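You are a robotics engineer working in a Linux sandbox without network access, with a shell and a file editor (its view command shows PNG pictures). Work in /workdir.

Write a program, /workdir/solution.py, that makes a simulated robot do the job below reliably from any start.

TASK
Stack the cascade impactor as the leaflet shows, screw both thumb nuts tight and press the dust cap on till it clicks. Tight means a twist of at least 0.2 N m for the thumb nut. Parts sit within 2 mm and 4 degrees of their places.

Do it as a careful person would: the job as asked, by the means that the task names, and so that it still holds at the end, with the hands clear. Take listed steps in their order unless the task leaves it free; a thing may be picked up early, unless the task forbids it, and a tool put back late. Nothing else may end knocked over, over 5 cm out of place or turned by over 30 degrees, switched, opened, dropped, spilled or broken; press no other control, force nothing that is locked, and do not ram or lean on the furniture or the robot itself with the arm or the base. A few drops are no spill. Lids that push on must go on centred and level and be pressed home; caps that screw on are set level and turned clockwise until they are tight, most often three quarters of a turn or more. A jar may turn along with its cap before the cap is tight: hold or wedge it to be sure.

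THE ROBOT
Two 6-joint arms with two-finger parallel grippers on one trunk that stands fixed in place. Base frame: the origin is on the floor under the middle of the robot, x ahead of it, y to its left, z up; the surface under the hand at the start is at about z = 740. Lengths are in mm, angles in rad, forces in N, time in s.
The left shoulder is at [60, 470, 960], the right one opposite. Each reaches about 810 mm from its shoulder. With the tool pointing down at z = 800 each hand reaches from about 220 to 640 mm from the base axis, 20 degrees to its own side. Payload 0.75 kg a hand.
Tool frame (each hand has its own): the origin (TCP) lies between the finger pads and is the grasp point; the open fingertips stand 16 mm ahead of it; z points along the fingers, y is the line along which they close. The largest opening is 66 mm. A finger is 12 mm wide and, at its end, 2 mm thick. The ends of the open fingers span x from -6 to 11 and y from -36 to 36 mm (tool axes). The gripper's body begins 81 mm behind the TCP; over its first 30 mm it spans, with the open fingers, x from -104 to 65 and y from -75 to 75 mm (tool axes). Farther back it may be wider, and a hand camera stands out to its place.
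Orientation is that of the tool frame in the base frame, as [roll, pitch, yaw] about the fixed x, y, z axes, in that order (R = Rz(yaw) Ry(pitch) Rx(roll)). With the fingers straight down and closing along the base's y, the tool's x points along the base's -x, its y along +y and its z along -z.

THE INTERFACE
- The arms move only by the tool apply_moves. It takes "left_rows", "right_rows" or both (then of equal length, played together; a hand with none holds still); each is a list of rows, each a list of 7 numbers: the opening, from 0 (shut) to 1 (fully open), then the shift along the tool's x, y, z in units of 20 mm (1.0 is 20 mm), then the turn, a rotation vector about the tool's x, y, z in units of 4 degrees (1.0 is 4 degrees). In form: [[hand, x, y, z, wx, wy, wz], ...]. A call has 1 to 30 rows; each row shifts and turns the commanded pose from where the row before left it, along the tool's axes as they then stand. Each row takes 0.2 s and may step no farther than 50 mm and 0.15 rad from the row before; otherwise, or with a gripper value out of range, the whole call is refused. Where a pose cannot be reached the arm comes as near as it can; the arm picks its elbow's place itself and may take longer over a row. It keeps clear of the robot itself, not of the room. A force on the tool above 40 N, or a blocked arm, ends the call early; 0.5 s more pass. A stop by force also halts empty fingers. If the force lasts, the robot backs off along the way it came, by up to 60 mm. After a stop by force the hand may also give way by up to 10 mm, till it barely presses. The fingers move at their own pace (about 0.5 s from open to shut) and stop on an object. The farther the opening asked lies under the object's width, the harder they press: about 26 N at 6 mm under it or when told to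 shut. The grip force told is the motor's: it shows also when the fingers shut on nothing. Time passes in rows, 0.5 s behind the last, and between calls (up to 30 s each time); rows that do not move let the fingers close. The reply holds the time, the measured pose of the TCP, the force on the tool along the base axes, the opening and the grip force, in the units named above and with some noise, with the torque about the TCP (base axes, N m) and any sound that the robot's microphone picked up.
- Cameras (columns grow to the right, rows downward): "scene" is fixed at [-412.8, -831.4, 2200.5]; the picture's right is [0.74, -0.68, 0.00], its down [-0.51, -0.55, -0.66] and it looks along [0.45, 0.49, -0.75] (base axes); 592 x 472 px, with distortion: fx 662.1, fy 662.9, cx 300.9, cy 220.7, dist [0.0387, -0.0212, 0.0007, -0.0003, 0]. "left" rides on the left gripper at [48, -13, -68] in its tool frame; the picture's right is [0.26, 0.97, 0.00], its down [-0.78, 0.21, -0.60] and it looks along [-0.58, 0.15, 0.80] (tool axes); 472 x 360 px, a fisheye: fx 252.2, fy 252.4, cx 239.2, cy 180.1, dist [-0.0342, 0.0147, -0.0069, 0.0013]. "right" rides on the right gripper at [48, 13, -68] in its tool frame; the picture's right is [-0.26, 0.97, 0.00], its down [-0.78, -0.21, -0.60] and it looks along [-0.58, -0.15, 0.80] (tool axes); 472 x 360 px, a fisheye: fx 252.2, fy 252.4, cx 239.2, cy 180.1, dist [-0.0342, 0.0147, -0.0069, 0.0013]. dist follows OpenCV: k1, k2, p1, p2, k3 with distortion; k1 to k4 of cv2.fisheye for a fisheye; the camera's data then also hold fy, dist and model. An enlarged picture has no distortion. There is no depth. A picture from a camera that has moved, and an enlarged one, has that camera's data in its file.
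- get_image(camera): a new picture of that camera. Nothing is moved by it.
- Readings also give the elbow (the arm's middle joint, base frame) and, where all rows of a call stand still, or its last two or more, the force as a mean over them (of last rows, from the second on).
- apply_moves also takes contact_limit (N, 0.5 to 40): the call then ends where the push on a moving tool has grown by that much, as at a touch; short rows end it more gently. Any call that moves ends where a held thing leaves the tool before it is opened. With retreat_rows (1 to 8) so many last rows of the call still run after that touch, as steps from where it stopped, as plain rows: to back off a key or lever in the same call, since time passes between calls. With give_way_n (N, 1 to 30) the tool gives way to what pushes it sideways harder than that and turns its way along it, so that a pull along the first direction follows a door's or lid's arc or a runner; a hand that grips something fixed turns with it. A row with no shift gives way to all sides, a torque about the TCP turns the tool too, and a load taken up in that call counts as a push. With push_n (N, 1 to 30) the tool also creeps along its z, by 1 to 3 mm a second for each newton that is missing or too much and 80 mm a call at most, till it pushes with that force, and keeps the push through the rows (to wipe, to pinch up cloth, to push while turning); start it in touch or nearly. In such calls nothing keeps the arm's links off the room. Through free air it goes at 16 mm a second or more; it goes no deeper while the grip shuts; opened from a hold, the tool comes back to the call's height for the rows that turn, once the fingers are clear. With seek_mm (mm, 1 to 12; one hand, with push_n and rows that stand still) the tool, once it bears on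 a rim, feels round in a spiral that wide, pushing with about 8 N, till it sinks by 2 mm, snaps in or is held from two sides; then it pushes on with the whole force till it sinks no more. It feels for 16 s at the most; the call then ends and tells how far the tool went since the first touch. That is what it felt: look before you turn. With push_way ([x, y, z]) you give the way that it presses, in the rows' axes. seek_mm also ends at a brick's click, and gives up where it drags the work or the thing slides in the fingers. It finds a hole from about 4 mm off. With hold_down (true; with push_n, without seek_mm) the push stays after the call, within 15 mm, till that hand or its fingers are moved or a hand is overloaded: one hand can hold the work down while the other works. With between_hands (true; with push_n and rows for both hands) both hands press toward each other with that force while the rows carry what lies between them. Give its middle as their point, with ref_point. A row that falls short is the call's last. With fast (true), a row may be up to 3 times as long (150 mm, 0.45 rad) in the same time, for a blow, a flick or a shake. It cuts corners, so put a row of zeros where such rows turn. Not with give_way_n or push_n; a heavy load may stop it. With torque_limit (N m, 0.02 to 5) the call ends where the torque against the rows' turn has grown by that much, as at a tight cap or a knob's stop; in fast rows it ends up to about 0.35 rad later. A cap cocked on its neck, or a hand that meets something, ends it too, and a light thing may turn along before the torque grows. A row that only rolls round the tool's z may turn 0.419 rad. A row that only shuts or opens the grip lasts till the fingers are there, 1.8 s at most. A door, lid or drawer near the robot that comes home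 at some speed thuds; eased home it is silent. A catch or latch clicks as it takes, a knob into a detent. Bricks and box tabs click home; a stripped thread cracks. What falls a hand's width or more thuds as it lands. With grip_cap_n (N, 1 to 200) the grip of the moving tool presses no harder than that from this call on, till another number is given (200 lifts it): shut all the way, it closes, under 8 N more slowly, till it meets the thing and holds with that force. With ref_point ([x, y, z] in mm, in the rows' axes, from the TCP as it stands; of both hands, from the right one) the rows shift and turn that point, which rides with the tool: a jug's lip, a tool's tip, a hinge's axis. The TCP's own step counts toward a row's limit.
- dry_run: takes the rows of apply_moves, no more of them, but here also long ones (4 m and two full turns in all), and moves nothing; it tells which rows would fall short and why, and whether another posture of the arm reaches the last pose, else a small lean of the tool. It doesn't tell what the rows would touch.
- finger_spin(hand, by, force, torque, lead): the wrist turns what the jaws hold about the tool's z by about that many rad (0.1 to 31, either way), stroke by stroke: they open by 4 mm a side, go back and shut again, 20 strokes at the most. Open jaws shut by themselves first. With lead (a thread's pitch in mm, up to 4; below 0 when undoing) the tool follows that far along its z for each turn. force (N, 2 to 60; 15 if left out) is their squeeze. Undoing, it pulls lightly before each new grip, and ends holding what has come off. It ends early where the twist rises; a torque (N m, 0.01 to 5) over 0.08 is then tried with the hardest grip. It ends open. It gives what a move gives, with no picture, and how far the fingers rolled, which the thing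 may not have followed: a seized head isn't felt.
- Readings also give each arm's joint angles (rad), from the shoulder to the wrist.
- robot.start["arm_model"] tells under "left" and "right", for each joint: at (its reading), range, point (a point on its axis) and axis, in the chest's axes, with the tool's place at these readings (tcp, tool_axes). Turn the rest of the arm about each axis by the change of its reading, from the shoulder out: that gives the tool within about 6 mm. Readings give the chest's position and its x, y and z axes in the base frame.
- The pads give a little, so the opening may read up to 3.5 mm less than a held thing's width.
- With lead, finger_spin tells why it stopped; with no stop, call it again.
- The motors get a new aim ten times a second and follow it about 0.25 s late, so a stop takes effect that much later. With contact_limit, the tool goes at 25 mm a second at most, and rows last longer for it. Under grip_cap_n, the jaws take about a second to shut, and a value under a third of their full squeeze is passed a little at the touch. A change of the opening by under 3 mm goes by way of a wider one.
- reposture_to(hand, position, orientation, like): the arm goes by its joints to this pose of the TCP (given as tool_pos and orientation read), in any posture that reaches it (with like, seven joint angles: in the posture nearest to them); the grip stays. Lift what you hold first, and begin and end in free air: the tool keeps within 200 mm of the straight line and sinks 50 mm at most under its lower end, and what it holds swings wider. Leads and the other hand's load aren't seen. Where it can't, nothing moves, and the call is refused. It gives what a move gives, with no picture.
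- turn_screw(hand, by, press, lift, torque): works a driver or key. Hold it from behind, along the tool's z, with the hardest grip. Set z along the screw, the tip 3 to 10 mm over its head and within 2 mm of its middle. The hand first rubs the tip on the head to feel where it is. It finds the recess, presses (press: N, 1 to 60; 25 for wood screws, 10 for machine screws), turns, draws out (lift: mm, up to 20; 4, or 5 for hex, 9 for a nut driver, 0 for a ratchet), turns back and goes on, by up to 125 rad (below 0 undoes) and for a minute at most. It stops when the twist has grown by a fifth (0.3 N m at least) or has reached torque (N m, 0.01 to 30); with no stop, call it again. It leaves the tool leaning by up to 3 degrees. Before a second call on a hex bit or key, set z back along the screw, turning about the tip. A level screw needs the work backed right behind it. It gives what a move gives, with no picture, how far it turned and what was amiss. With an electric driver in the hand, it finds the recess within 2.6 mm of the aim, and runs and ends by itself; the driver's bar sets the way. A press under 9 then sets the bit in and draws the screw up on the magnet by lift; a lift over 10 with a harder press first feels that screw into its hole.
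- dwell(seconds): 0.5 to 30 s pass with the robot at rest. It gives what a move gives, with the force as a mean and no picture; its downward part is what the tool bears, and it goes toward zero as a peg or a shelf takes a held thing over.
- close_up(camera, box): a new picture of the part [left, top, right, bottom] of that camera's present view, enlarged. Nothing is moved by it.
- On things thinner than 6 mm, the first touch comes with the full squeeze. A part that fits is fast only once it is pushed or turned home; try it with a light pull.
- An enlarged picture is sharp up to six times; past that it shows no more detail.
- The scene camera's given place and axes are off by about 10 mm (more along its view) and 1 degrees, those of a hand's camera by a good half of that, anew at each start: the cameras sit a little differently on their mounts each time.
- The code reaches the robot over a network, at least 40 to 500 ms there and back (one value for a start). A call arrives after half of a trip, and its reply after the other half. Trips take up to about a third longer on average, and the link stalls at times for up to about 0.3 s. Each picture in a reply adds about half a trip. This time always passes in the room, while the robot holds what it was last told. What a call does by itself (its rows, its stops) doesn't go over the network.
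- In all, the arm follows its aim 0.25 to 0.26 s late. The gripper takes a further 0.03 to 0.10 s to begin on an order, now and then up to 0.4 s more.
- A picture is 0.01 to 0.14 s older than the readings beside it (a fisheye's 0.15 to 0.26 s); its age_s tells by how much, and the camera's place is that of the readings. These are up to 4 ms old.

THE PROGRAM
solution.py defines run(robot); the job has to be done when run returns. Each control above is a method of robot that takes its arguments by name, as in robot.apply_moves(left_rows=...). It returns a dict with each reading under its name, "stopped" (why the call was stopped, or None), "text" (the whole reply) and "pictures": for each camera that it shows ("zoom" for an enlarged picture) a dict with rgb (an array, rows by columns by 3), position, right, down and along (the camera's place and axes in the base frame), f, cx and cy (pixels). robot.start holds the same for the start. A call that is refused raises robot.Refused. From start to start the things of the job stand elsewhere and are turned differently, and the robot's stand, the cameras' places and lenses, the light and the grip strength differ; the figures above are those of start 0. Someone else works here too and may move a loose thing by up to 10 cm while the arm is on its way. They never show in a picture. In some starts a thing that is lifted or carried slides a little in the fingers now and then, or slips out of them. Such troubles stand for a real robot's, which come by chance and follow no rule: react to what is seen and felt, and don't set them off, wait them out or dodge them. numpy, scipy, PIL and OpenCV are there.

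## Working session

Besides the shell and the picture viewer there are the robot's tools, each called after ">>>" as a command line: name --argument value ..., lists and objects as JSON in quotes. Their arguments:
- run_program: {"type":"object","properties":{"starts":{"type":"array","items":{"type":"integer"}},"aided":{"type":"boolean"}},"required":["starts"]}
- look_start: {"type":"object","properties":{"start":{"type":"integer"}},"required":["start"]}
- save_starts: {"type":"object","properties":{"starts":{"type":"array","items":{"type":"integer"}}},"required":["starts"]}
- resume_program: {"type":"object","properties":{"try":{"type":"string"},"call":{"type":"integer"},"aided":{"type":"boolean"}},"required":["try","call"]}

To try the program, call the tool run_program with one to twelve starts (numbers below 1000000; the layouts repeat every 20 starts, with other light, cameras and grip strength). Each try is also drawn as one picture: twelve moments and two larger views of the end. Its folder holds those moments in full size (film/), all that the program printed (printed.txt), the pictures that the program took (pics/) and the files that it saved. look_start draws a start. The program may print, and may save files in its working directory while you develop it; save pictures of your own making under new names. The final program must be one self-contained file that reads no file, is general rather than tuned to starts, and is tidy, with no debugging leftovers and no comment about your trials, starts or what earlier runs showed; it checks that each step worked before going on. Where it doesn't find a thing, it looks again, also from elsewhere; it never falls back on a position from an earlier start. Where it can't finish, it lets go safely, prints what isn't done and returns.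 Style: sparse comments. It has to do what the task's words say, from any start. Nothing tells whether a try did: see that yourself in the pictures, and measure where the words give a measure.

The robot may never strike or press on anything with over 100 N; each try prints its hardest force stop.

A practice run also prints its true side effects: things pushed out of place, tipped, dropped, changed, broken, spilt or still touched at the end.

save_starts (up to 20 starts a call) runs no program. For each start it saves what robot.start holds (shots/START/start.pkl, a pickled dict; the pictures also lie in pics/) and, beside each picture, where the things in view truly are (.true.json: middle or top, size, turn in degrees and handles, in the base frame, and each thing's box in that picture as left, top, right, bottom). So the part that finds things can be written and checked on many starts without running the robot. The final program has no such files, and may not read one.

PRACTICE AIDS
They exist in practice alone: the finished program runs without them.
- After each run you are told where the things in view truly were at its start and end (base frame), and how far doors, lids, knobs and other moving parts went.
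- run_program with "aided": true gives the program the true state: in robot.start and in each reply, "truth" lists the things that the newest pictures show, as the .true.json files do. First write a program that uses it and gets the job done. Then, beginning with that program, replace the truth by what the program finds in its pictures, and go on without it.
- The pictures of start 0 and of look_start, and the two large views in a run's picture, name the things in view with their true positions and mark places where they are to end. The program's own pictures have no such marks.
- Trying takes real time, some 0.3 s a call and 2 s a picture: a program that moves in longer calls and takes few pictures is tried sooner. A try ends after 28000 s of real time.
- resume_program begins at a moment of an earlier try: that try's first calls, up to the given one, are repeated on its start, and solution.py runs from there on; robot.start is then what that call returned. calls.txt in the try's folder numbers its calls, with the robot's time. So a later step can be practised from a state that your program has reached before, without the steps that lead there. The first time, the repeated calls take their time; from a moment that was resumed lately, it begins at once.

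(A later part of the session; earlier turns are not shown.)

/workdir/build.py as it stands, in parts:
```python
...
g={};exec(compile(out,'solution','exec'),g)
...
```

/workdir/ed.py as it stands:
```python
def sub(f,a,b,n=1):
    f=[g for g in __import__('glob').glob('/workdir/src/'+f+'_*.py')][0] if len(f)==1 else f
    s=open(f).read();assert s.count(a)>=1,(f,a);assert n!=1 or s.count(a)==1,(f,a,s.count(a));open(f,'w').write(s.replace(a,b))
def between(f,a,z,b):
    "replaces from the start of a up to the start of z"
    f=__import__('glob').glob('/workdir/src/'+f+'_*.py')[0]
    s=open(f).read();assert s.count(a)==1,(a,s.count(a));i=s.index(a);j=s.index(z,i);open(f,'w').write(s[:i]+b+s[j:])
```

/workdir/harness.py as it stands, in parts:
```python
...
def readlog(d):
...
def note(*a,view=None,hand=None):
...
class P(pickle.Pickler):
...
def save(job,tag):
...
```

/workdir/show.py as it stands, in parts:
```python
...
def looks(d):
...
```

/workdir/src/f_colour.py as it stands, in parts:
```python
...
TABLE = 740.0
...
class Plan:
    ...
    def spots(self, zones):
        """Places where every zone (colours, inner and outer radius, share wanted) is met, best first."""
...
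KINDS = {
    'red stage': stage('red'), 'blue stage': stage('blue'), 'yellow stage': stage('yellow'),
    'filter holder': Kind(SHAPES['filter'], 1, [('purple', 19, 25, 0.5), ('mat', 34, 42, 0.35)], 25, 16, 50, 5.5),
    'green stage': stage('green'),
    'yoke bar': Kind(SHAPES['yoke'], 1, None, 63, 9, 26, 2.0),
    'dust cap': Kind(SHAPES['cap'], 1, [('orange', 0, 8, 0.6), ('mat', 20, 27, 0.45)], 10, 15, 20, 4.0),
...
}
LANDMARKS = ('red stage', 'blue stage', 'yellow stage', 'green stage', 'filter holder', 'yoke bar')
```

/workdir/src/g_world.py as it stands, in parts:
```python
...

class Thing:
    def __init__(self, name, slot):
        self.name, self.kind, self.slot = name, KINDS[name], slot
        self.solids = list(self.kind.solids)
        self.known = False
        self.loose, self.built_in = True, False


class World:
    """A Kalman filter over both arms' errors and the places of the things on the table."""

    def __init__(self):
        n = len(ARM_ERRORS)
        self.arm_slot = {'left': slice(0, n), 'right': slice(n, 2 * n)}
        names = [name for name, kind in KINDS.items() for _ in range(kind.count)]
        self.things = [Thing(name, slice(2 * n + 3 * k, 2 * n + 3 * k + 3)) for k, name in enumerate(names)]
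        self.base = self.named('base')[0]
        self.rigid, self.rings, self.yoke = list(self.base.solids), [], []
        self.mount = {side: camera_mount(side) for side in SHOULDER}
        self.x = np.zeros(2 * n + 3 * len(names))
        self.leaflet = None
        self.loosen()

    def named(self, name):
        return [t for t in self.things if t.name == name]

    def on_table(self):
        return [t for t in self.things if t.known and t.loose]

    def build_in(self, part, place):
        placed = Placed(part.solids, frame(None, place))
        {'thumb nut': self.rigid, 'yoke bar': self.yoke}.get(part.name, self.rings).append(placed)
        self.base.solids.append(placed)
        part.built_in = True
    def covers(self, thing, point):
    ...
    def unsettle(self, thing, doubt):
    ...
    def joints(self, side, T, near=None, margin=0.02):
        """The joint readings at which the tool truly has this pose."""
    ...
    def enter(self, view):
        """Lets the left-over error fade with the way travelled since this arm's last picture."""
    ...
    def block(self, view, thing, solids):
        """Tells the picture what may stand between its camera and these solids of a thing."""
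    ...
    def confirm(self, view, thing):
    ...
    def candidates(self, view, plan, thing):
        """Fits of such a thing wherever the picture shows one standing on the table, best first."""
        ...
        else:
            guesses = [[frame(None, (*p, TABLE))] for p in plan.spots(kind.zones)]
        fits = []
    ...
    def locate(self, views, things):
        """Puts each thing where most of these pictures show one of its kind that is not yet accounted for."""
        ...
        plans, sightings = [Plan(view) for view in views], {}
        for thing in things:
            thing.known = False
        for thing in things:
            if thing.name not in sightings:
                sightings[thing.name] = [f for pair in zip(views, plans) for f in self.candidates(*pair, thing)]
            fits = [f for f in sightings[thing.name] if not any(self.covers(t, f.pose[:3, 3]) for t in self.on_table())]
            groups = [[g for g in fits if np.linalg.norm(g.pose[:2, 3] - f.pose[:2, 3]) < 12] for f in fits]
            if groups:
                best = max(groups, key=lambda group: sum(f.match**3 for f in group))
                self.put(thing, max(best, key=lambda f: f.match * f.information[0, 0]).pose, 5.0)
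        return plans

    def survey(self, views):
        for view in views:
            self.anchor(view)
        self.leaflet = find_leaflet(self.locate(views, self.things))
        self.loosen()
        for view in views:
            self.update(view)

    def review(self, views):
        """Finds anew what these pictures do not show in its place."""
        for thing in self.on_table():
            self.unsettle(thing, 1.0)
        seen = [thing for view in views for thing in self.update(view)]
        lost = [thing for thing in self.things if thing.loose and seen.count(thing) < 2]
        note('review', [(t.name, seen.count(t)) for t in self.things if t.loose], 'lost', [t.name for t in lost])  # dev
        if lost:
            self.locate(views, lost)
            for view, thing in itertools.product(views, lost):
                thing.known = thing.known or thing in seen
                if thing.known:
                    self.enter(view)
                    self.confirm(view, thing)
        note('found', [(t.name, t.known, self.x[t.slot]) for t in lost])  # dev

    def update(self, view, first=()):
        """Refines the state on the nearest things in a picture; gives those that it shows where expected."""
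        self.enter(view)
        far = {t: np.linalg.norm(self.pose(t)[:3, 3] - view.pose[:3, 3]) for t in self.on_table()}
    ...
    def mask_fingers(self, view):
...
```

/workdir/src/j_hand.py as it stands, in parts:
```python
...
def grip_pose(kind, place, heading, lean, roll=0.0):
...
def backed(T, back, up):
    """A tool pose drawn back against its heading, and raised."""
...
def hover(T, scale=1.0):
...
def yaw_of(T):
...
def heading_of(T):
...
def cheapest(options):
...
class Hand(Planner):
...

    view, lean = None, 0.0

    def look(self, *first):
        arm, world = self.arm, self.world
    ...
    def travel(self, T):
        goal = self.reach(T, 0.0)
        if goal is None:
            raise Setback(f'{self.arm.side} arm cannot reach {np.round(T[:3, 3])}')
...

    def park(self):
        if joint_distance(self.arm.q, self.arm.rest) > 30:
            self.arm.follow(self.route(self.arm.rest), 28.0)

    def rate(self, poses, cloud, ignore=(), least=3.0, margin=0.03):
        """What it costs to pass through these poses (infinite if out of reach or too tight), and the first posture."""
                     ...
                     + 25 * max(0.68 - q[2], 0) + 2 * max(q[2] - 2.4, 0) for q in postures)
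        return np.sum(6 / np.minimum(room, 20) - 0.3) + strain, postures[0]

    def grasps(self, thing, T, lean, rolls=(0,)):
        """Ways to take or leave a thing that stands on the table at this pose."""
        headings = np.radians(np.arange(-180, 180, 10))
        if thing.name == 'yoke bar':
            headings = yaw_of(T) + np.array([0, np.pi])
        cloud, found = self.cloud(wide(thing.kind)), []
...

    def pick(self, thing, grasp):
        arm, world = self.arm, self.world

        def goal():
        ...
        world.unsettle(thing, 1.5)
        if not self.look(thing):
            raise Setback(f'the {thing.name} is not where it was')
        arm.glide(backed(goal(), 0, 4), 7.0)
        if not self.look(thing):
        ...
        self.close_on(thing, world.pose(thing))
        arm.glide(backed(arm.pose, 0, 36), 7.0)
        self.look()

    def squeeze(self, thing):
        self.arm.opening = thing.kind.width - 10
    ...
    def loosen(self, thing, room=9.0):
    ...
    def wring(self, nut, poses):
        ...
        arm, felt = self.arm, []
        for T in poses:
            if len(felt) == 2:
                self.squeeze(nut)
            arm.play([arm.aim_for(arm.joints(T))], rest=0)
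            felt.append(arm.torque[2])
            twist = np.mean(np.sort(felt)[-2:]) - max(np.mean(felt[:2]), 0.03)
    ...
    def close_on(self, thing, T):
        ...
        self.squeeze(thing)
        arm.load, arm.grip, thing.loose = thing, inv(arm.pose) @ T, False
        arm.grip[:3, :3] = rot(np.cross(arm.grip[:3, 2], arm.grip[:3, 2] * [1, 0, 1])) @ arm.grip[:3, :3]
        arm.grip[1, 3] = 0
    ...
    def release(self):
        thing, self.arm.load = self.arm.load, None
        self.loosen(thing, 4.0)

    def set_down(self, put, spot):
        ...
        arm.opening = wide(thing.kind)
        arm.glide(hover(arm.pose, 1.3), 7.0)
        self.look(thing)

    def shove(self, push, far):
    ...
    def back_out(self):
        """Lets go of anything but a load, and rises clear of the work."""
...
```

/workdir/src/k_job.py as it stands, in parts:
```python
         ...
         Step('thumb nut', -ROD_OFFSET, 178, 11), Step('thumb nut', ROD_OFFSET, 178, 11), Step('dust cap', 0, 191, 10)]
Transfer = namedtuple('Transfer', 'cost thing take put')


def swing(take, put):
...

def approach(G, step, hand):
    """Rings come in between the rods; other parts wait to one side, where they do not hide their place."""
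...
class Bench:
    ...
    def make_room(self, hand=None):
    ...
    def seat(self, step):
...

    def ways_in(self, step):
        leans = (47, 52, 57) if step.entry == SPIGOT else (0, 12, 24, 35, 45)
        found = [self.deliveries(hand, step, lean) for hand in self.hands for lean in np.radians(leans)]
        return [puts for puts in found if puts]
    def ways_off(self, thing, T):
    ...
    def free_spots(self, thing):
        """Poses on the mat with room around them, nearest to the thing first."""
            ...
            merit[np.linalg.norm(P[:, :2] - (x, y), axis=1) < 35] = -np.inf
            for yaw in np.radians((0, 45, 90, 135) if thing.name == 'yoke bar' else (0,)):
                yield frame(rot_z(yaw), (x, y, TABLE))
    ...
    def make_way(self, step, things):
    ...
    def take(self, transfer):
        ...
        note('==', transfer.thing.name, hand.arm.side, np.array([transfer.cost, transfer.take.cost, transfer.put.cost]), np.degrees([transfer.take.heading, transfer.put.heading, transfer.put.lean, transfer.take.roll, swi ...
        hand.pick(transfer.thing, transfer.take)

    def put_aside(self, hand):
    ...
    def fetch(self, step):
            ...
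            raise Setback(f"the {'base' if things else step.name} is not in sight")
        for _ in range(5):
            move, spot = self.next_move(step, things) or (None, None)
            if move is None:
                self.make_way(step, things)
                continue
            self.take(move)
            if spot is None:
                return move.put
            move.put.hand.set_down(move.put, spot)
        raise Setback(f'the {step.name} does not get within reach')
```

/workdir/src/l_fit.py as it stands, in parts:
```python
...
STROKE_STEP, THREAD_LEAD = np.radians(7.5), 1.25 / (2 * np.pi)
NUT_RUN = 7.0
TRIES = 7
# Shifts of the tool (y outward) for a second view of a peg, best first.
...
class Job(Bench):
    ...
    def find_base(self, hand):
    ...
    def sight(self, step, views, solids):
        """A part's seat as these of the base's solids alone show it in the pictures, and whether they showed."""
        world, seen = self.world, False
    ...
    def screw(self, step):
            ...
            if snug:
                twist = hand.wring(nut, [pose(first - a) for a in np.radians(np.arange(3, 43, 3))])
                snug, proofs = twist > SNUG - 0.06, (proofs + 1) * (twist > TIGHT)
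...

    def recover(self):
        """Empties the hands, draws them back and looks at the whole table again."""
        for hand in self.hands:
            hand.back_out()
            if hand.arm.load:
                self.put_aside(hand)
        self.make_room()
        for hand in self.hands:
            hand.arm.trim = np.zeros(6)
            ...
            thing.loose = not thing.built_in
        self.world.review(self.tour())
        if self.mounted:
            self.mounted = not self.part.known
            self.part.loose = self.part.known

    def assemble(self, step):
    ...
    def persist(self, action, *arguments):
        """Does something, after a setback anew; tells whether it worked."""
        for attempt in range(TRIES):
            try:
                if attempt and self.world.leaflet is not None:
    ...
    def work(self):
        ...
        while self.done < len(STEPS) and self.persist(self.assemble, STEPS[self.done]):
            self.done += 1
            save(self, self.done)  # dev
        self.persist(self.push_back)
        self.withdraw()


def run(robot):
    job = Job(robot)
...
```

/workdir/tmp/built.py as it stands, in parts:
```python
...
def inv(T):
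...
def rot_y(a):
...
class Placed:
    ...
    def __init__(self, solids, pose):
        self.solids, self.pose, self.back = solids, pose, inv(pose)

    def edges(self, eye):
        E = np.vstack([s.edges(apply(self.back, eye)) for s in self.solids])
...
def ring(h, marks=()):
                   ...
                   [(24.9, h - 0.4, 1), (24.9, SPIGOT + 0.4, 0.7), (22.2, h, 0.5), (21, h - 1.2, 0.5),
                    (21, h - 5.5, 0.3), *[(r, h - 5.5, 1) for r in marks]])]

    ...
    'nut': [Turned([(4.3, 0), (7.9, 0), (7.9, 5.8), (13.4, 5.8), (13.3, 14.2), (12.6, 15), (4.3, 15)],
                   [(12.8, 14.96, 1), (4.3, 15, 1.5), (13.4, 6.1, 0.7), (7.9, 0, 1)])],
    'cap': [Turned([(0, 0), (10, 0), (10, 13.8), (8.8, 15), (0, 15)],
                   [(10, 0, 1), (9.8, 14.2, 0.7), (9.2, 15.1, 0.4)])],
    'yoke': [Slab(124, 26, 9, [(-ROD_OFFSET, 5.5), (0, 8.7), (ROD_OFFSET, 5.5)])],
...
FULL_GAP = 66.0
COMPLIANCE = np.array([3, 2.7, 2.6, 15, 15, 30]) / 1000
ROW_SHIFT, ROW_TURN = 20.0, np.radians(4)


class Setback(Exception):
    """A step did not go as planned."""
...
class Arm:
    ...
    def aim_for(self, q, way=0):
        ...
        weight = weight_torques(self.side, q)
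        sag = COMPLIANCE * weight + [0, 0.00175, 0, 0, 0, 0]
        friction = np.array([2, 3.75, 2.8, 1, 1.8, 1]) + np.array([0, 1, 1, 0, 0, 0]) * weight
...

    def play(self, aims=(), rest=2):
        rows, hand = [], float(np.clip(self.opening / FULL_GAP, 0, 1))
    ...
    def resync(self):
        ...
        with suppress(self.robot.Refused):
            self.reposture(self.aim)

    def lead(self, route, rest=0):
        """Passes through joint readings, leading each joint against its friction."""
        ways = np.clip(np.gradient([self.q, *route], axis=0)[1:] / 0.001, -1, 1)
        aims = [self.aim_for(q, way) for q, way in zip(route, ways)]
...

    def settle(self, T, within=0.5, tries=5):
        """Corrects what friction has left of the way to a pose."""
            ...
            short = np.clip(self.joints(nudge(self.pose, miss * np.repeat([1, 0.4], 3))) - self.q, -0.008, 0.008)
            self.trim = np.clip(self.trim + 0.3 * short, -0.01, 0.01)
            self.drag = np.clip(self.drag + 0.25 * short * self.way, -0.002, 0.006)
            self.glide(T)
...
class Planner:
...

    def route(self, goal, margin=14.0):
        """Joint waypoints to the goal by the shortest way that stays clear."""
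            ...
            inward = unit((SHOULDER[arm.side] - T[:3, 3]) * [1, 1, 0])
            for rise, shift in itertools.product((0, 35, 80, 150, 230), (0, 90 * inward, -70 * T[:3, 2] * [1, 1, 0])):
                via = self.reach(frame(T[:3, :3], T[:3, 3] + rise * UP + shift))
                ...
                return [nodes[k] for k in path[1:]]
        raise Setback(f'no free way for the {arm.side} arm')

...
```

```bash
cd /workdir; export OMP_NUM_THREADS=1
cat > tmp/cen.py <<'E'
import sys,glob,re;sys.path[:0]=['/workdir/src','/workdir']
from harness import *
from l_fit import *
from show import looks
np.set_printoptions(precision=1,suppress=True,linewidth=250)
ALL=[]
for d in sorted(glob.glob('runs/'+sys.argv[1]+'*')):
    L=readlog(d);K=looks(d);ev={};name=''
    for l in open(d+'/out.txt'):
        w=l.split()
        if w[1]=='==':name=w[2];side='left' if 'left' in l else 'right'
        if w[1] in('down','centred','above'):ev[w[1]]=int(w[0]);ev[w[1]+'l']=l.strip()
        if w[1]=='seat' and name not in('yoke','thumb','dust'):
            n=int(w[0]);k=K[n];H=rot_z(heading_of(k['pose']@inv(k['mount']))).T;row=[];b0=None
            for m in (ev['above'],ev['down'],ev['centred'],n,n+1):
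                tr=L[m]['r']['truth'];b=np.array([t for t in tr if 'base' in t['name']][0]['centre']);b0=b if b0 is None else b0
                R=sorted((t for t in tr if t['size'][0]==50 and np.linalg.norm((t['centre']-b)[:2])<9),key=lambda t:t['centre'][2])
                if m==ev['above'] and not row:row.append((H@((R[-2]['centre'] if len(R)>1 else b)-b))[:2])
                row.append((H@(R[-1]['centre']-b))[:2])
            row.append((H@(b-b0))[:2]);row=np.array(row)*[1,1 if side=='left' else -1];ALL.append(row)
            if np.linalg.norm(row[-2])>2.1:print(d[-7:],n,name,side[0],*row,ev['centredl'][4:])
A=np.array(ALL);print('below above down centred released left basemove');print('mean',*A.mean(0));print('sd',*A.std(0));print('step sd',*np.diff(A,axis=1).std(0))
E
python tmp/cen.py 024
```

```text
start11 185 collection l [0. 0.] [ 0.9 -0.3] [ 0.9 -0.3] [ 0.9 -0.3] [ 0.3 -2.2] [-1.6 -1.6] [0. 0.] centred [-1.  -0.1] [0.2 0.3 2.1]
start15 314 inlet l [0. 0.] [-1.  0.] [-1.  1.] [-1.  1.] [-1. -3.] [-2. -3.] [-1.  1.] centred [-0.3  0.2] [0.3 0.2 0.6]
_start3 331 inlet l [0. 0.] [-1.2  0.7] [-1.  -0.3] [-1.6 -1.5] [ 0.1 -4.1] [-0.1 -3.2] [-1.  -0.3] centred [-1.4 -1.6] [-0.4  0.   1.6]
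_start7 155 green r [-1.1 -0.8] [-0.2 -1. ] [-0.2 -1. ] [-0.2 -1. ] [-0.2 -1. ] [-1.3 -1.8] [ 0. -0.] centred [1.1 0.7] [-0.6  0.1  0.1]
below above down centred released left basemove
mean [ 0.  -0.1] [ 0.1 -0.2] [ 0.5 -0.4] [ 0.2 -0.3] [ 0.1 -0.4] [-0.  -0.3] [-0.1  0.1]
sd [0.6 0.6] [0.9 0.7] [0.8 0.7] [0.7 0.6] [0.6 0.8] [0.7 0.8] [0.4 0.3]
step sd [0.8 0.7] [0.7 0.8] [0.6 0.6] [0.6 0.8] [0.4 0.4] [0.8 1. ]
```

```bash
cd /workdir; export OMP_NUM_THREADS=1; for a in "15 308 316" "3 323 333" "11 178 187"; do set -- $a; python tmp/mv.py 024_start$1 left $2 $3; python tr.py 024_start$1 $(($3-5)) $3 | cut -c1-420; done
```

```text
308 15 cmd [448.7 -33.6 925.9] meas [448.7 -33.6 925.9] dq [0. 0. 0. 0. 0. 0.] 48.6 [-1.5, 3.4, -1.3]  
310 6 cmd [448.4 -33.4 919.3] meas [447.1 -33.3 917.1] dq [ -4.3   8.5  18.4  20.2  -8.3 -28.5] 48.6 [-0.6, 0.6, -0.7]  
311 5 cmd [448.6 -33.5 919.6] meas [448.2 -33.7 919. ] dq [ 1.7 -1.1 -3.7 -0.8 -1.7 -0.9] 48.6 [0.1, 0.5, -0.1]  
312 9 cmd [448.6 -33.6 911.1] meas [448.3 -33.9 912.3] dq [-0.9 10.5  5.2 11.5 -6.  -9.5] 48.6 [0.0, -1.7, 0.5]  
313 2 cmd [448.6 -33.6 911.1] meas [447.2 -35.4 912.9] dq [ -3.   -1.3   3.3   6.7  -4.3 -11.6] 54.3 [0.7, -0.6, -0.2]  
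315 12 cmd [389.  -35.1 931.2] meas [388.2 -35.8 930.6] dq [-101.3 -104.3  134.2    1.9   71.1  -83.5] 54.3 [-0.3, 3.2, -1.6]  
[-72.1  43.3  64.7  59.2  66.2 -92.1]
311 inlet co [453, -31, 920] y-112 t1
312 jet stag [454, -31, 856] y-20 t0 | jet stag [453, -31, 881] y97 t0 | inlet co [453, -30, 913] y-112 t1
313 impactor [453, -30, 834] y-75 t0 | filter h [453, -30, 783] y72 t0 | collecti [453, -30, 794] y-125 t0 | jet stag [453, -31, 806] y45 t0 | collecti [453, -30, 819] y-84 t0 | jet stag [453, -31, 831] y110 t0 | collecti [453, -31, 843] y47 t0 | jet stag [452, -32, 856] y-19 t0 | collecti [452, -32, 868] y175 t0 | jet stag [452, -33, 881] y99 t0 | inlet co [452, -33, 913] y-111 t0
315 inlet co [451, -33, 913] y-112 t0
323 6 cmd [436.8 -87.2 912.5] meas [436.8 -87.2 912.5] dq [0. 0. 0. 0. 0. 0.] 48.6 [-3.5, 5.9, -1.6]  
324 5 cmd [436.6 -87.3 912. ] meas [435.8 -87.2 906.3] dq [-1.1  4.9  9.9  3.6 -8.2 -4.7] 48.6 [-2.2, 6.1, -1.6]  
325 5 cmd [436.6 -87.3 912.7] meas [436.2 -88.2 911.3] dq [ -0.   -0.4 -15.4  -6.3   9.2   3.3] 48.6 [1.2, -2.7, 0.1]  
326 5 cmd [436.6 -87.1 912.6] meas [436.4 -88.3 910.7] dq [ 0.2  0.6  1.2  1.5 -2.4  1.7] 48.6 [1.6, -4.5, 0.2]  
327 5 cmd [436.5 -86.9 912.6] meas [435.7 -87.4 910.2] dq [-0.5 -1.   1.6 -2.6  5.   0.6] 48.6 [0.4, -0.3, -1.5]  
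328 8 cmd [436.6 -86.8 904.2] meas [436.1 -87.8 905.2] dq [  0.2   2.7  14.   11.6 -17.2  -7.7] 48.6 [-1.2, 4.1, 0.0]  
329 5 cmd [435.6 -87.9 906.4] meas [435.  -88.4 905. ] dq [-2.3  3.1 -6.2 -1.8  6.2 -9. ] 48.6 [1.8, -4.0, -0.9]  
330 2 cmd [435.6 -87.9 906.4] meas [434.4 -89.5 905.1] dq [-1.8  2.4 -3.9  1.5  0.4  0.3] 53.4 [0.9, -0.6, -0.3]  
332 12 cmd [378.9 -70.2 923.3] meas [378.2 -72.1 921.8] dq [ -83.6 -189.   303.2   78.2  -17.2 -168.6] 53.4 [1.2, -5.6, -1.0]  
[-71.1  43.1  62.9  49.3  55.6 -82.4]
328 collecti [434, -96, 868] y-45 t0 | inlet co [433, -96, 914] y-11 t1
329 inlet co [432, -97, 914] y-11 t1
330 impactor [433, -96, 834] y-91 t0 | collecti [433, -99, 843] y-67 t0 | jet stag [433, -98, 831] y99 t0 | collecti [433, -98, 819] y-172 t0 | jet stag [433, -99, 856] y-48 t0 | collecti [433, -100, 868] y-42 t0 | jet stag [432, -100, 881] y-84 t0 | inlet co [432, -100, 913] y-7 t0
332 collecti [433, -99, 868] y-43 t0 | jet stag [432, -99, 881] y-86 t0 | inlet co [432, -99, 913] y-8 t0
178 5 cmd [387.3 -39.6 874.5] meas [387.3 -39.6 874.5] dq [0. 0. 0. 0. 0. 0.] 49.2 [1.6, -6.7, -1.3]  
179 5 cmd [387.1 -39.6 875.2] meas [385.3 -39.4 871.8] dq [-3.5 -5.  20.4  3.7 -8.8 -6.5] 49.2 [-1.4, 4.3, -0.6]  
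180 5 cmd [387.3 -39.3 876. ] meas [386.5 -38.5 871.8] dq [ 2.8 -0.4 -0.4 -2.2  0.3  1.8] 49.2 [0.6, -2.9, -1.2]  
181 5 cmd [387.2 -39.2 876.8] meas [386.7 -38.6 877.4] dq [ 0.2 -5.2 -8.8 -1.7  9.   5.5] 49.2 [-0.9, 6.7, -0.3]  
182 5 cmd [387.  -39.2 875.9] meas [386.1 -38.3 874.9] dq [-0.8  3.4  1.7 -0.1  0.  -4.8] 49.2 [1.4, -3.2, -1.0]  
183 9 cmd [387.  -39.4 867.4] meas [385.9 -38.2 869.1] dq [ -1.2   4.3  14.3   7.7 -11.8 -27.1] 49.2 [1.1, -6.3, 0.5]  
184 2 cmd [387.  -39.4 867.4] meas [386.  -38.1 869.5] dq [ 0.1  2.9 -6.9 -0.7  5.3  8.3] 54.0 [-2.0, 8.1, 0.6]  
186 12 cmd [329.6 -57.3 888.4] meas [329.5 -56.3 888.8] dq [-101.     2.9  -73.5  -27.3  122.5    1.6] 54.0 [0.0, 5.3, -1.1]  
[ -79.6   61.3   40.1   58.2   89.6 -105.9]
182 collecti [394, -24, 851] y106 t1
183 collecti [394, -24, 845] y107 t1 | jet stag [394, -24, 831] y-12 t0
184 jet stag [393, -25, 806] y34 t0 | collecti [394, -26, 844] y106 t0 | jet stag [394, -26, 831] y-12 t0 | collecti [394, -26, 819] y102 t0
186 collecti [392, -26, 844] y101 t0 | jet stag [393, -26, 831] y-14 t0 | collecti [393, -26, 819] y101 t0
```

```bash
cd /workdir; export OMP_NUM_THREADS=1; cp -r src src_024; cat tmp/mock.py; cat res.py; cat tmp/full.py; cat sm.py
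```

```text
# control-flow test with an ideal robot and perfect sight, on true layouts with random arm errors
import sys;sys.path[:0]=['/workdir','/workdir/tmp']
from pl import *
import l_fit,j_hand,g_world,k_job
LOG=[]
for m in (l_fit,j_hand,g_world,k_job):m.note=lambda *a,**k:LOG.append(a)
l_fit.save=lambda *a:None
class V:
    carried=[];blockers=[]
    def fit(s,so,T,*a,**k):return Fit(T,np.eye(6),np.zeros(6),.8,1,100)
def look(s,*f):
    s.view=V();s.view.side,s.view.q=s.arm.side,s.arm.q;s.arm.robot.pics+=1;return True
Hand.look=look
def bf(s,t,e):
    j=s.arm.robot.job;st=STEPS[j.done]
    return inv(s.arm.pose)@j.seat(st)@frame(None,(0,0,max(7-s.arm.robot.turn*.2,0)*('nut' in st.name)))
Hand.between_fingers=bf
World.review=lambda s,v:None;Bench.tour=lambda s:[]
class Robot:
    Refused=KeyError
    def __init__(s,job):
        s.job=job;s.T={h.arm.side:forward(h.arm.side,h.arm.q) for h in job.hands};s.turn=0;s.t=0;s.pics=0;s.low=99
    def reply(s,side,gap):
        arm=s.job.hands[side=='right'].arm;q=inverse(side,s.T[side],arm.aim,-.2);q=q+(q+arm.trim-arm.aim_for(q));T=forward(side,q)
        st=STEPS[min(s.job.done,13)];w=KINDS[st.name].width
        w=next((k for k in (w,50,27,26,20) if abs(gap+10-k)<.1),0)
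        if 'nut' in st.name and s.job.mounted:s.turn+=bool(w)*abs(difference(T,forward(side,arm.q))[5])
        else:s.turn=0
        return {side+'_orientation':Rotation.from_matrix(T[:3,:3]).as_euler('xyz'),side+'_tool_pos':T[:3,3],side+'_joint angles':np.insert(q*arm.signs,2,0),
          side+'_finger_gap':max(gap,w-1),side+'_ft_force':[0,0,15],side+'_ft_torque':[0,0,.4*(s.turn>36 and w>0)],'heard':'snap','stopped':None}
    def apply_moves(s,**k):
        (key,rows),=k.items();side=key[:-5];assert len(rows)<=30
        for r in rows:s.T[side]=s.T[side]@frame(rot(np.array(r[4:])*ROW_TURN),np.array(r[1:4])*20)
        s.t+=.2*len(rows)+.9
        return s.reply(side,rows[-1][0]*66)
    def reposture_to(s,hand,position,orientation,like):
        s.T[hand]=frame(Rotation.from_euler('xyz',orientation).as_matrix(),position);s.t+=1.2
        return s.reply(hand,s.job.hands[hand=='right'].arm.opening)
af=Arm.aim_for;Arm.aim_for=lambda s,q,way=0:af(s,q)
for k in map(int,sys.argv[1:]):
    job=make(k%20);R=job.robot=Robot(job);W=job.world;t0=time.time();LOG.clear();g=np.random.default_rng(k)
    if k>=20:
        W.x[:56]=g.normal(size=56)*np.tile(ARM_ERRORS,2)*.6;W.leaflet[:2,3]+=g.normal(size=2)*3
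    b0=W.x[W.base.slot].copy()
    for h in job.hands:h.arm.robot=R;h.arm.reposture(h.arm.rest)
    print(k,end=' ');job.work();print('done',job.done,'t',round(R.t),'pics',R.pics,'cpu',round(time.time()-t0),'picks',sum(a[0]=='==' for a in LOG),'sights',sum(a[0]=='sight' for a in LOG),(W.x[W.base.slot]-b0).round(1),flush=True)
# res.py STATEGLOB -> writes solution.py that resumes from that state; prints the call number
import sys,glob,re
f=glob.glob('/workdir/runs/'+sys.argv[1])[0];n=int(re.search(r'_(\d+)\.pkl',f).group(1));d=f.rsplit('/',1)[0]
from harness import readlog
off=len(open(d+'/calls.txt').read().strip().split('\n'))-(len(readlog(d))-1)
open('/workdir/solution.py','w').write(f'''import sys;sys.path[:0]=['/workdir/src','/workdir']
from harness import *
from l_fit import *
def run(robot):
    job=restore({f!r},Logged(robot));job.world.base.solids[:4]=SHAPES['base']
    {sys.argv[2] if len(sys.argv)>2 else 'pass'}
    job.work()
''');print(d.split('/')[-1],n+off)
import sys,glob;sys.path[:0]=['/workdir/src','/workdir']
from harness import *
import l_fit
def run(robot):
    l_fit.run(Logged(robot))
# sm.py RUN : short summary of each try of a run
import sys,glob,re
from harness import readlog
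for d in sorted(glob.glob(f'/workdir/runs/{sys.argv[1]}*'),key=lambda d:int(d.split('start')[-1])):
    try:o=open(d+'/out.txt').read().split('\n')
    except Exception as e:print(d,e);continue
    L=readlog(d);c=lambda k:sum(k in l for l in o)
    print('##',d.split('/')[-1],'calls',len(L),'wall %.0f'%(L[-1]['wall']-L[0]['wall']),'picks',c(' == '),'downs',c(' down '),'seats',c(' seat '),'wrings',c(' wring '),[(x['n'],x['r']['heard']) for x in L if x['r'].get('heard')])
    for l in o:
        if re.search('SETBACK|STOP|BASE NOT|review|found',l):print('  ',re.sub(r"review .* lost",'lost',l)[:170])
```

```bash
cd /workdir; export OMP_NUM_THREADS=1; python - <<'E'
from ed import *
# friction
between('h',"        sag = COMPLIANCE * weight","    def play",'''        sag = (SAG[0] + SAG[1] * weight) / 1000
        friction = (FRICTION[0] + FRICTION[1] * weight) / 1000
        return q + self.trim + way * (self.drag + friction) - sag

''')
sub('h',"COMPLIANCE = np.array([3, 2.7, 2.6, 15, 15, 30]) / 1000\n",'''COMPLIANCE = np.array([3, 2.7, 2.6, 15, 15, 30]) / 1000
# Per joint, in mrad: a fixed part, and a part for each N m of weight that it bears.
SAG = np.array([[0, 2.5, 0, 0, 0, 0], [0, 2.25, 2.47, 13, 6, 0]])
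FRICTION = np.array([[2.7, 3.3, 5.3, 2.3, 2.7, 2.9], [0, 1.49, 0.42, 0, 0, 0]])
''')
sub('h',"            self.reposture(self.aim)\n","            self.reposture(self.aim)\n            self.trim = self.trim / 2\n")
sub('h',"axis=0)[1:] / 0.001, -1, 1)","axis=0)[1:] / 0.0003, -1, 1)")
sub('h',"np.clip(self.trim + 0.3 * short, -0.01, 0.01)","np.clip(0.9 * self.trim + 0.25 * short, -0.008, 0.008)")
sub('h',"np.clip(self.drag + 0.25 * short * self.way, -0.002, 0.006)","np.clip(0.9 * self.drag + 0.15 * short * self.way, -0.002, 0.003)")
sub('h',"    def settle(self",'''    def strain(self, T, before):
        """Steps on from the last pose to this one and keeps pushing; only the wrist's roll is left to trail."""
        q = self.joints(T)
        way = np.clip((q - self.joints(before)) / 0.0003, -0.85, 0.85) * [1, 1, 1, 1, 1, 0]
        self.play([self.aim_for(q, way)], rest=0)

    def settle(self''')
sub('j','''        for T in poses:
            if len(felt) == 2:
                self.squeeze(nut)
            arm.play([arm.aim_for(arm.joints(T))], rest=0)
''','''        for before, T in zip(poses, poses[1:]):
            if len(felt) == 2:
                self.squeeze(nut)
            arm.strain(T, before)
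            note('strain', difference(arm.pose, T)[:3], arm.gap)  # dev
''')
sub('l',"np.radians(np.arange(3, 43, 3))","np.radians(np.arange(0, 43, 3))")
# routes and shunned postures
sub('i',"    def route(self, goal, margin=14.0):","    def route(self, goal, margin=14.0, detours=()):")
sub('i',"            for rise, shift in itertools.product((0, 35, 80, 150, 230), (0, 90 * inward, -70 * T[:3, 2] * [1, 1, 0])):",
"            shifts = (0, 90 * inward, -70 * T[:3, 2] * [1, 1, 0], *detours)\n            for rise, shift in itertools.product((0, 35, 80, 150, 230), shifts):")
sub('i',"        raise Setback(f'no free way","        if not detours:\n            return self.route(goal, 9.0, [35 * rot_z(a)[:, 0] for a in np.radians(range(0, 360, 60))])\n        raise Setback(f'no free way")
sub('j',"    view, lean = None, 0.0\n","    view, lean = None, 0.0\n    goal, shunned = None, ()\n")
sub('j',"        goal = self.reach(T, 0.0)\n","        goal = self.goal = self.reach(T, 0.0)\n")
sub('j',"    def park(self):\n","    def park(self):\n        self.goal = None\n")
sub('j',"        return np.sum(6 / np.minimum(room, 20) - 0.3) + strain, postures[0]","        failed = sum(2.5 * np.exp(-(joint_distance(q, postures[0]) / 90) ** 2) for q in self.shunned)\n        return np.sum(6 / np.minimum(room, 20) - 0.3) + strain + failed, postures[0]")
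sub('l','''        for hand in self.hands:
            hand.back_out()
            if hand.arm.load:
''','''        for hand in self.hands:
            if hand.goal is not None:
                hand.shunned += (hand.goal,)
            hand.back_out()
            if hand.arm.load:
''')
sub('l',"        for attempt in range(TRIES):\n","        for hand in self.hands:\n            hand.shunned = ()\n        for attempt in range(TRIES):\n")
# lies
sub('d',"        self.solids, self.pose, self.back = solids, pose, inv(pose)\n","        self.solids, self.pose, self.back = solids, pose, inv(pose)\n        self.fixed = np.vstack([apply(pose, s.fixed[:, :3]) for s in solids])\n")
sub('f',"LANDMARKS = (",'''# The angles, besides upright, at which a fallen part can come to rest; other round parts lie on the side or top.
TIPS = {'thumb nut': (46.5, 90, 180), 'inlet cone': (90, 114), 'yoke bar': (), 'base': ()}
LANDMARKS = (''')
between('g',"class Thing:","class World:",'''class Thing:
    def __init__(self, name, slot):
        self.name, self.slot = name, slot
        self.known, self.doubtful = False, False
        self.loose, self.built_in = True, False
        self.lay(0.0)

    def lay(self, tip):
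        """Takes the part to lie tipped by this angle about y, with the middle of its rim over its origin."""
        kind = KINDS[self.name]
        self.tip, self.lie = tip, np.eye(4)
        self.sideways = np.sin(tip) > 0.1
        if tip:
            r, z = kind.solids[0].profile.T
            rim = rot_y(tip) @ UP * z[r > r.max() - 0.2].mean()
            low = (z * np.cos(tip) - r * np.sin(tip)).min()
            self.lie = frame(rot_y(tip), (-rim[0], 0, -low))
            solid = Placed(kind.solids, self.lie)
            radius = np.hypot(*solid.fixed[:, :2].T).max()
            colours = ' '.join(zone[0] for zone in kind.zones[:-1])
            kind = kind._replace(solids=[solid], zones=[(colours, 0, 0.6 * kind.radius, 0.45), kind.zones[-1]], radius=radius,
                                 height=solid.fixed[:, 2].max(), tip_height=max(rim[2] - low - 5, 2))
        self.kind, self.solids = kind, list(kind.solids)

    def tips(self):
        return np.radians((0, *TIPS.get(self.name, (90, 180)))) if self.doubtful else [self.tip]

    def yaws(self, step):
        span = 360 if self.sideways else 180 if self.name == 'yoke bar' else step
        return np.radians(np.arange(0, span, step))


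''')
sub('g',"guesses = [[frame(None, (*p, TABLE))] for p in plan.spots(kind.zones)]","guesses = [[frame(rot_z(yaw), (*p, TABLE)) for yaw in thing.yaws(20)] for p in plan.spots(kind.zones)]")
between('g',"        for thing in things:\n            if thing.name not in sightings:","    def survey",'''        for thing in things:
            groups, before = [], thing.tip
            for tip in thing.tips():
                thing.tip_to(tip)
                if (thing.name, tip) not in sightings:
                    sightings[thing.name, tip] = [f for pair in zip(views, plans) for f in self.candidates(*pair, thing)]
                fits = [f for f in sightings[thing.name, tip] if not any(self.covers(t, f.pose[:3, 3]) for t in self.on_table())]
                groups += [(tip, [g for g in fits if np.linalg.norm(g.pose[:2, 3] - f.pose[:2, 3]) < 12]) for f in fits]
            tip, best = max(groups, key=lambda group: sum(f.match**3 for f in group[1]), default=(before, []))
            thing.tip_to(tip)
            if best:
                self.put(thing, max(best, key=lambda f: f.match**6 * f.information[0, 0]).pose, 5.0)
        return plans

    def examine(self, view, thing):
        """Decides from a close picture how a part lies that may have fallen; tells whether that is as thought."""
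        T, before, found = self.pose(thing), thing.tip, []
        self.block(view, thing, thing.solids)
        for tip in thing.tips():
            thing.tip_to(tip)
            starts = [view.search(thing.solids, T @ frame(rot_z(yaw)), 20, (0.97, 1.0, 1.03)) for yaw in thing.yaws(15)]
            for _, start in sorted(starts, key=lambda start: -start[0])[:3]:
                fit = view.fit(thing.solids, start, spread((6, 6, 1), (0.01, 0.01, 0.15)), frame(start[:3, :3], T[:3, 3]))
                found.append((fit.match, tip, fit.pose))
        note('examine', thing.name, [(round(np.degrees(t)), round(np.degrees(np.arctan2(P[1, 0], P[0, 0]))), round(float(m), 2)) for m, t, P in found])  # dev
        match, tip, seen = max(found, key=lambda f: f[0])
        thing.tip_to(tip)
        thing.doubtful = match < 0.45
        self.put(thing, seen, 2.0)
        return tip == before and (not thing.sideways or seen[:3, 0] @ T[:3, 0] > 0.99)

''')
sub('g','''        self.lay(0.0)

    def lay(self, tip):''','''        self.tip = None
        self.tip_to(0.0)

    def tip_to(self, tip):''')
sub('g',"        kind = KINDS[self.name]\n        self.tip, self.lie","        if tip == self.tip:\n            return\n        kind = KINDS[self.name]\n        self.tip, self.lie")
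between('g',"    def review(self","    def update(self",'''    def review(self, views):
        """Finds anew the base and what these pictures do not show in its place; gives the things seen more than once."""
        for thing in self.on_table():
            self.unsettle(thing, 1.0)
        base_known, self.base.known = self.base.known, False
        seen = [thing for view in views for thing in self.update(view)]
        lost = [thing for thing in self.things if thing.loose and (seen.count(thing) < 2 or thing.doubtful)]
        note('review', [(t.name, seen.count(t)) for t in self.things if t.loose], 'lost', [t.name for t in lost])  # dev
        self.locate(views, lost)
        found = []
        for view, thing in itertools.product(views, lost):
            thing.known = thing.known or thing in seen or (thing is self.base and base_known)
            if thing.known:
                self.enter(view)
                found += [thing] * self.confirm(view, thing)
        note('found', [(t.name, t.known, found.count(t), round(np.degrees(t.tip)), self.x[t.slot] * [1, 1, 57.3]) for t in lost])  # dev
        return [thing for thing in self.things if max(seen.count(thing), found.count(thing)) > 1]

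''')
sub('l','''        self.world.review(self.tour())
        if self.mounted:
            self.mounted = not self.part.known
            self.part.loose = self.part.known
''','''        on_table = self.world.review(self.tour())
        if self.mounted:
            self.part.loose = self.part in on_table
            self.mounted = not self.part.loose
''')
sub('j',"        if thing.name == 'yoke bar':\n            headings","        if thing.name == 'yoke bar' or thing.sideways:\n            headings")
sub('j','''    def pick(self, thing, grasp):
''','''    def pick(self, thing, grasp):
        """Lifts a thing off the table, unless it turns out to lie otherwise than was thought."""
''')
sub('j','''        if not self.look(thing):
            raise Setback(f'the {thing.name} is not where it was')
''','''        seen = self.look(thing)
        if thing.doubtful and not world.examine(self.view, thing) and not thing.doubtful:
            return False
        if not seen or thing.doubtful:
            raise Setback(f'the {thing.name} is not where it was')
''')
sub('j',"        arm.glide(backed(arm.pose, 0, 36), 7.0)\n        self.look()\n","        arm.glide(backed(arm.pose, 0, 36), 7.0)\n        self.look()\n        return True\n")
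sub('j',"        arm.load, arm.grip, thing.loose = thing, inv(arm.pose) @ T, False\n","        arm.load, arm.grip = thing, inv(arm.pose) @ T\n        thing.loose, thing.doubtful = False, True\n")
sub('j',"        arm.glide(hover(arm.pose, 1.3), 7.0)\n        self.look(thing)\n","        arm.glide(hover(arm.pose, 1.3), 7.0)\n        thing.doubtful = not self.look(thing) or put.lean != self.lean\n")
sub('k',"for yaw in np.radians((0, 45, 90, 135) if thing.name == 'yoke bar' else (0,)):","for yaw in thing.yaws(45):")
sub('k',"        hand.pick(transfer.thing, transfer.take)\n",'''        return hand.pick(transfer.thing, transfer.take)

    def ways_round(self, thing, T, turn):
        """Grasps after which the hand can tip a part by this angle, each with the sense in which its lean changes."""
        found = [(take, sense) for hand, sense in itertools.product(self.hands, (1, -1))
                 for take in hand.grasps(thing, T, MIDDLE_LEAN - sense * turn / 2)[:2] if faces(take, sense, thing, T)]
        return sorted(found, key=lambda way: way[0].cost)

    def tip_over(self, thing, after):
        """Tips a part by up to a quarter turn; where no hand can do so, moves it to where one can."""
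        T, before = self.world.pose(thing), thing.tip
        turn = np.clip(before - after, -np.pi / 2, np.pi / 2)
        takes, moves = self.ways_round(thing, T, turn), []
        if not takes:
            after, turn = before, 0.0
            takes = [(ways[0], sense) for ways in self.ways_off(thing, T) for sense in (1, -1) if faces(ways[0], sense, thing, T)]
        thing.tip_to(after)
        for spot in self.free_spots(thing) if takes else []:
            onward = [take.cost for take, _ in self.ways_round(thing, spot, min(after, np.pi / 2))[:1]] if after else [0]
            for cost, (take, sense) in itertools.product(onward, takes):
                puts = take.hand.grasps(thing, spot, take.lean + sense * turn)
                moves += [(cost + take.cost + put.cost + joint_distance(take.q, put.q) / 400, take, sense, put, spot)
                          for put in puts if faces(put, sense, thing, spot)]
            if any(move[0] < 6 + len(moves) / 40 for move in moves):
                break
        thing.tip_to(before)
        if not moves:
            raise Setback(f'no way to stand the {thing.name} up')
        cost, take, sense, put, spot = min(moves, key=lambda move: move[0])
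        if self.take(Transfer(cost, thing, take, put)):
            arm = take.hand.arm
            if not thing.sideways:
                x, y, _ = sense * arm.grip[1, :3]
                arm.grip = arm.grip @ frame(rot_z(np.arctan2(-x, y)))
            body = arm.grip @ thing.lie
            thing.tip_to(after)
            arm.grip = body @ inv(thing.lie)
            take.hand.set_down(put, spot)
''')
sub('k',"def approach(G, step, hand):",'''def faces(grasp, sense, thing, T):
    return not thing.sideways or sense * np.cos(grasp.heading - yaw_of(T)) > 0


def approach(G, step, hand):''')
sub('k',"Transfer = namedtuple('Transfer', 'cost thing take put')\n","Transfer = namedtuple('Transfer', 'cost thing take put')\nMIDDLE_LEAN = np.radians(8)\n")
sub('k','''        for _ in range(5):
            move, spot''','''        for _ in range(10):
            fallen = [thing for thing in things if thing.tip]
            if fallen:
                self.tip_over(fallen[0], 0.0 if fallen[0].sideways else np.pi / 2)
                continue
            move, spot''')
sub('k','''                self.make_way(step, things)
                continue
            self.take(move)
            if spot is None:
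                return move.put
            move.put.hand.set_down(move.put, spot)
''','''                self.make_way(step, things)
            elif self.take(move):
                if spot is None:
                    return move.put
                move.put.hand.set_down(move.put, spot)
''')
E
python build.py; cat > tmp/ex.py <<'E'
# examine() on the hover pictures of logged picks
import sys,glob,re;sys.path[:0]=['/workdir/src','/workdir']
from harness import *
from l_fit import *
import g_world
from show import looks
out=[];g_world.note=lambda *a:out.append(a)
for run in sys.argv[1:]:
    d='runs/'+run;L=readlog(d);K=looks(d);name=None
    for l in open(d+'/out.txt'):
        w=l.split()
        if w[1]=='==':name=' '.join(w[2:4])
        if w[1]=='look' and name:
            n=int(w[0]);k=K[n];W=World();W.mount[k['side']]=k['mount'];th=W.named(name)[0]
            if '[]' in l:
                v=EdgeView(L[n]['r']['pictures'][k['side']]);v.side,v.q,v.gap=k['side'],k['q'],k['gap'];W.mask_fingers(v);v.pose=k['pose']
                p=apply(v.pose@inv(k['mount']),(0,0,60));T=min((T for nm,T in k['things'] if nm==name),key=lambda T:np.linalg.norm(T[:3,3]-p))
                W.put(th,T,2);th.doubtful=True;t0=time.time();W.examine(v,th);f=out[-1][2]
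                tr=min(L[n]['r']['truth'],key=lambda t:np.linalg.norm(T[:3,3]-t['centre']))
                best={t:max(m for tt,y,m in f if tt==t) for t,_,_ in f};print(n,name[:6],'t',tr['tilt'],best,'WRONG' if abs(np.degrees(th.tip)-tr['tilt'])>15 else '')
            name=None
E
python tmp/ex.py 024_start11 024_start7 024_start19
```

```text
unused: []
2031 lines; long: [792, 1574]
32 filter t 0 {0: 0.74, 90: 0.24, 180: 0.63} 
54 collec t 0 {0: 0.73, 90: 0.38, 180: 0.55} 
78 blue s t 0 {0: 0.74, 90: 0.35, 180: 0.67} 
111 collec t 0 {0: 0.76, 90: 0.3, 180: 0.56} 
130 green  t 0 {0: 0.77, 90: 0.3, 180: 0.72} 
157 collec t 0 {0: 0.72, 90: 0.37, 180: 0.55} 
190 yellow t 0 {0: 0.79, 90: 0.22, 180: 0.6} 
207 yellow t 0 {0: 0.73, 90: 0.22, 180: 0.73} WRONG
233 collec t 0 {0: 0.7, 90: 0.36, 180: 0.57} 
261 red st t 0 {0: 0.88, 90: 0.32, 180: 0.7} 
277 red st t 0 {0: 0.81, 90: 0.34, 180: 0.78} 
300 inlet  t 0 {0: 0.76, 90: 0.42, 114: 0.29} 
325 yoke b t 0 {0: 0.84} 
354 thumb  t 0 {0: 0.96, 46: 0.7, 90: 0.41, 180: 0.28} 
397 thumb  t 180 {0: 0.58, 46: 0.43, 90: 0.36, 180: 0.57} WRONG
31 filter t 0 {0: 0.69, 90: 0.34, 180: 0.39} 
57 collec t 0 {0: 0.73, 90: 0.22, 180: 0.58} 
85 blue s t 0 {0: 0.79, 90: 0.48, 180: 0.76} 
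111 collec t 0 {0: 0.64, 90: 0.13, 180: 0.54} 
139 green  t 0 {0: 0.69, 90: 0.24, 180: 0.72} WRONG
160 collec t 0 {0: 0.74, 90: 0.26, 180: 0.57} 
187 yellow t 0 {0: 0.8, 90: 0.46, 180: 0.78} 
208 collec t 0 {0: 0.73, 90: 0.27, 180: 0.58} 
234 red st t 0 {0: 0.72, 90: 0.3, 180: 0.73} WRONG
261 inlet  t 0 {0: 0.74, 90: 0.27, 114: 0.26} 
284 yoke b t 0 {0: 0.89} 
300 yoke b t 0 {0: 0.85} 
327 thumb  t 0 {0: 0.8, 46: 0.49, 90: 0.39, 180: 0.36} 
657 thumb  t 0 {0: 0.83, 46: 0.44, 90: 0.5, 180: 0.49} 
849 dust c t 0 {0: 0.88, 90: 0.61, 180: 0.92} WRONG
68 filter t 0 {0: 0.7, 90: 0.24, 180: 0.41} 
94 collec t 0 {0: 0.74, 90: 0.23, 180: 0.5} 
115 blue s t 0 {0: 0.82, 90: 0.24, 180: 0.61} 
132 blue s t 0 {0: 0.8, 90: 0.42, 180: 0.74} 
153 collec t 0 {0: 0.74, 90: 0.28, 180: 0.54} 
177 green  t 0 {0: 0.79, 90: 0.25, 180: 0.66} 
199 collec t 0 {0: 0.74, 90: 0.26, 180: 0.6} 
223 yellow t 0 {0: 0.77, 90: 0.24, 180: 0.77} 
248 collec t 0 {0: 0.76, 90: 0.23, 180: 0.55} 
268 red st t 0 {0: 0.82, 90: 0.25, 180: 0.76} 
289 inlet  t 0 {0: 0.79, 90: 0.23, 114: 0.38} 
314 yoke b t 0 {0: 0.83} 
340 thumb  t 0 {0: 0.86, 46: 0.48, 90: 0.34, 180: 0.44} 
602 thumb  t 0 {0: 0.85, 46: 0.46, 90: 0.54, 180: 0.45} 
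879 dust c t 0 {0: 0.89, 90: 0.6, 180: 0.92} WRONG
```

```bash
cd /workdir; export OMP_NUM_THREADS=1; python - <<'E'
from ed import *
sub('d',"(21, h - 5.5, 0.3), *[","(21, h - 5.5, 0.3), (19.6, 0, 0.7), *[")
sub('d',"(13.4, 6.1, 0.7), (7.9, 0, 1)]","(13.4, 6.1, 0.7), (7.9, 0, 1), (4.4, 0, 1.5)]")
sub('d',"[(10, 0, 1), (9.8, 14.2, 0.7)","[(7.2, 0, 1), (10, 0, 1), (9.8, 14.2, 0.7)")
sub('j',"        self.loosen(thing, 4.0)\n","        self.loosen(thing, 0.5)\n        self.loosen(thing, 4.0)\n")
sub('k',"    def ways_in(self, step):\n        leans = (47, 52, 57) if step.entry == SPIGOT else (0, 12, 24, 35, 45)\n","    def ways_in(self, step, ring_leans=(47, 52, 57)):\n        leans = ring_leans if step.entry == SPIGOT else (0, 12, 24, 35, 45)\n")
sub('l',"    def recover(self):",'''    def side_views(self):
        """Pictures of the stack from two directions."""
        def stand(hand, heading, lean):
            R = leaning(heading, lean)
            return frame(R, self.seat(STEPS[5])[:3, 3] - R @ apply(self.world.mount[hand.arm.side], (0, 0, 185)))

        def drawback(a, b):
            return a.cost + b.cost + 6 * np.cos(a.heading - b.heading) ** 2 + (a.hand is not b.hand)

        options, views = [], []
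        for hand, heading, lean in itertools.product(self.hands, np.radians(range(0, 360, 15)), np.radians((12, 30))):
            cost, q = hand.rate(2 * [stand(hand, heading, lean)], hand.cloud(FULL_GAP), least=15.0)
            options.append(Grasp(cost - lean, hand, heading, lean, q))
        for _, hand, heading, lean, *_ in min(itertools.combinations(cheapest(options), 2), key=lambda two: drawback(*two), default=()):
            self.make_room(hand)
            hand.arm.opening = FULL_GAP
            hand.travel(stand(hand, heading, lean))
            views.append(self.find_base(hand))
        return views

    def draw_in(self, step, rings, offset):
        """Takes a ring of the stack lightly between the fingers and moves it back by this offset."""
        for put in cheapest(puts[0] for puts in self.ways_in(step, (57, 66, 75)))[:1]:
            hand, arm, kind = put.hand, put.hand.arm, KINDS[step.name]
            note('draw', step.name, arm.side, np.degrees([put.heading, put.lean]))  # dev
            self.make_room(hand)
            arm.opening = kind.width + 6
            hand.travel(backed(grip_pose(kind, self.seat(step)[:3, 3], put.heading, put.lean), 62, 0))
            place = self.sight(step, [self.find_base(hand)], rings)[0][:3, 3]
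            there, home = (grip_pose(kind, place - share * offset, put.heading, put.lean) for share in (0, 1))
            arm.settle(backed(there, 28, 0), np.array([1.0, 1.0, 2.0]), 3)
            arm.settle(there, np.array([1.0, 1.0, 2.0]), 2)
            home = nudge(home, difference(arm.pose, there) * np.r_[0, 0, 1, 1, 1, 1])
            arm.opening = kind.width - 2.5
            arm.play()
            arm.settle(home, np.array([0.6, 0.6, 3.0]), 3)
            note('drawn', difference(arm.pose, home)[:3], arm.gap)  # dev
            for room in (1, 5):
                arm.opening = kind.width + room
                arm.play()
            arm.glide(backed(arm.pose, 60, 0), 6.0)

    def straighten(self):
        """Rings have play and wander as the base is jolted; those that stand out are drawn back to the axis."""
        world = self.world
        for _ in range(3):
            views = self.side_views()
            groups = [world.rings[k - 1:k + 2] for k in range(1, 9)]
            axis, *places = (self.sight(STEPS[0], views, solids)[0][:3, 3] * [1, 1, 0] for solids in (world.rigid, *groups))
            k = np.linalg.norm(places - axis, axis=1).argmax()
            note('bow', *(places - axis)[:, :2])  # dev
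            if np.linalg.norm(places[k] - axis) < STRAIGHT:
                return
            self.draw_in(STEPS[k + 1], groups[k], places[k] - axis)

    def recover(self):''')
sub('l',"NUT_RUN = 7.0\n","NUT_RUN, STRAIGHT = 7.0, 1.2\n")
sub('l','''            self.done += 1
            save(self, self.done)  # dev
        self.persist(self.push_back)
''','''            self.done += 1
            save(self, self.done)  # dev
            if self.done == len(STEPS):
                self.persist(self.push_back)
            if self.world.yoke:
                self.persist(self.straighten)
''')
E
python build.py; for k in 0 13; do timeout 250 python tmp/mock.py $k & done; wait
```

```text
unused: []
2087 lines; long: [792, 1575, 1980]
0 done 14 t 1351 pics 139 cpu 46 picks 16 sights 122 [0. 0. 0.]
13 done 14 t 1380 pics 134 cpu 102 picks 15 sights 122 [ 0. -0.  0.]
```

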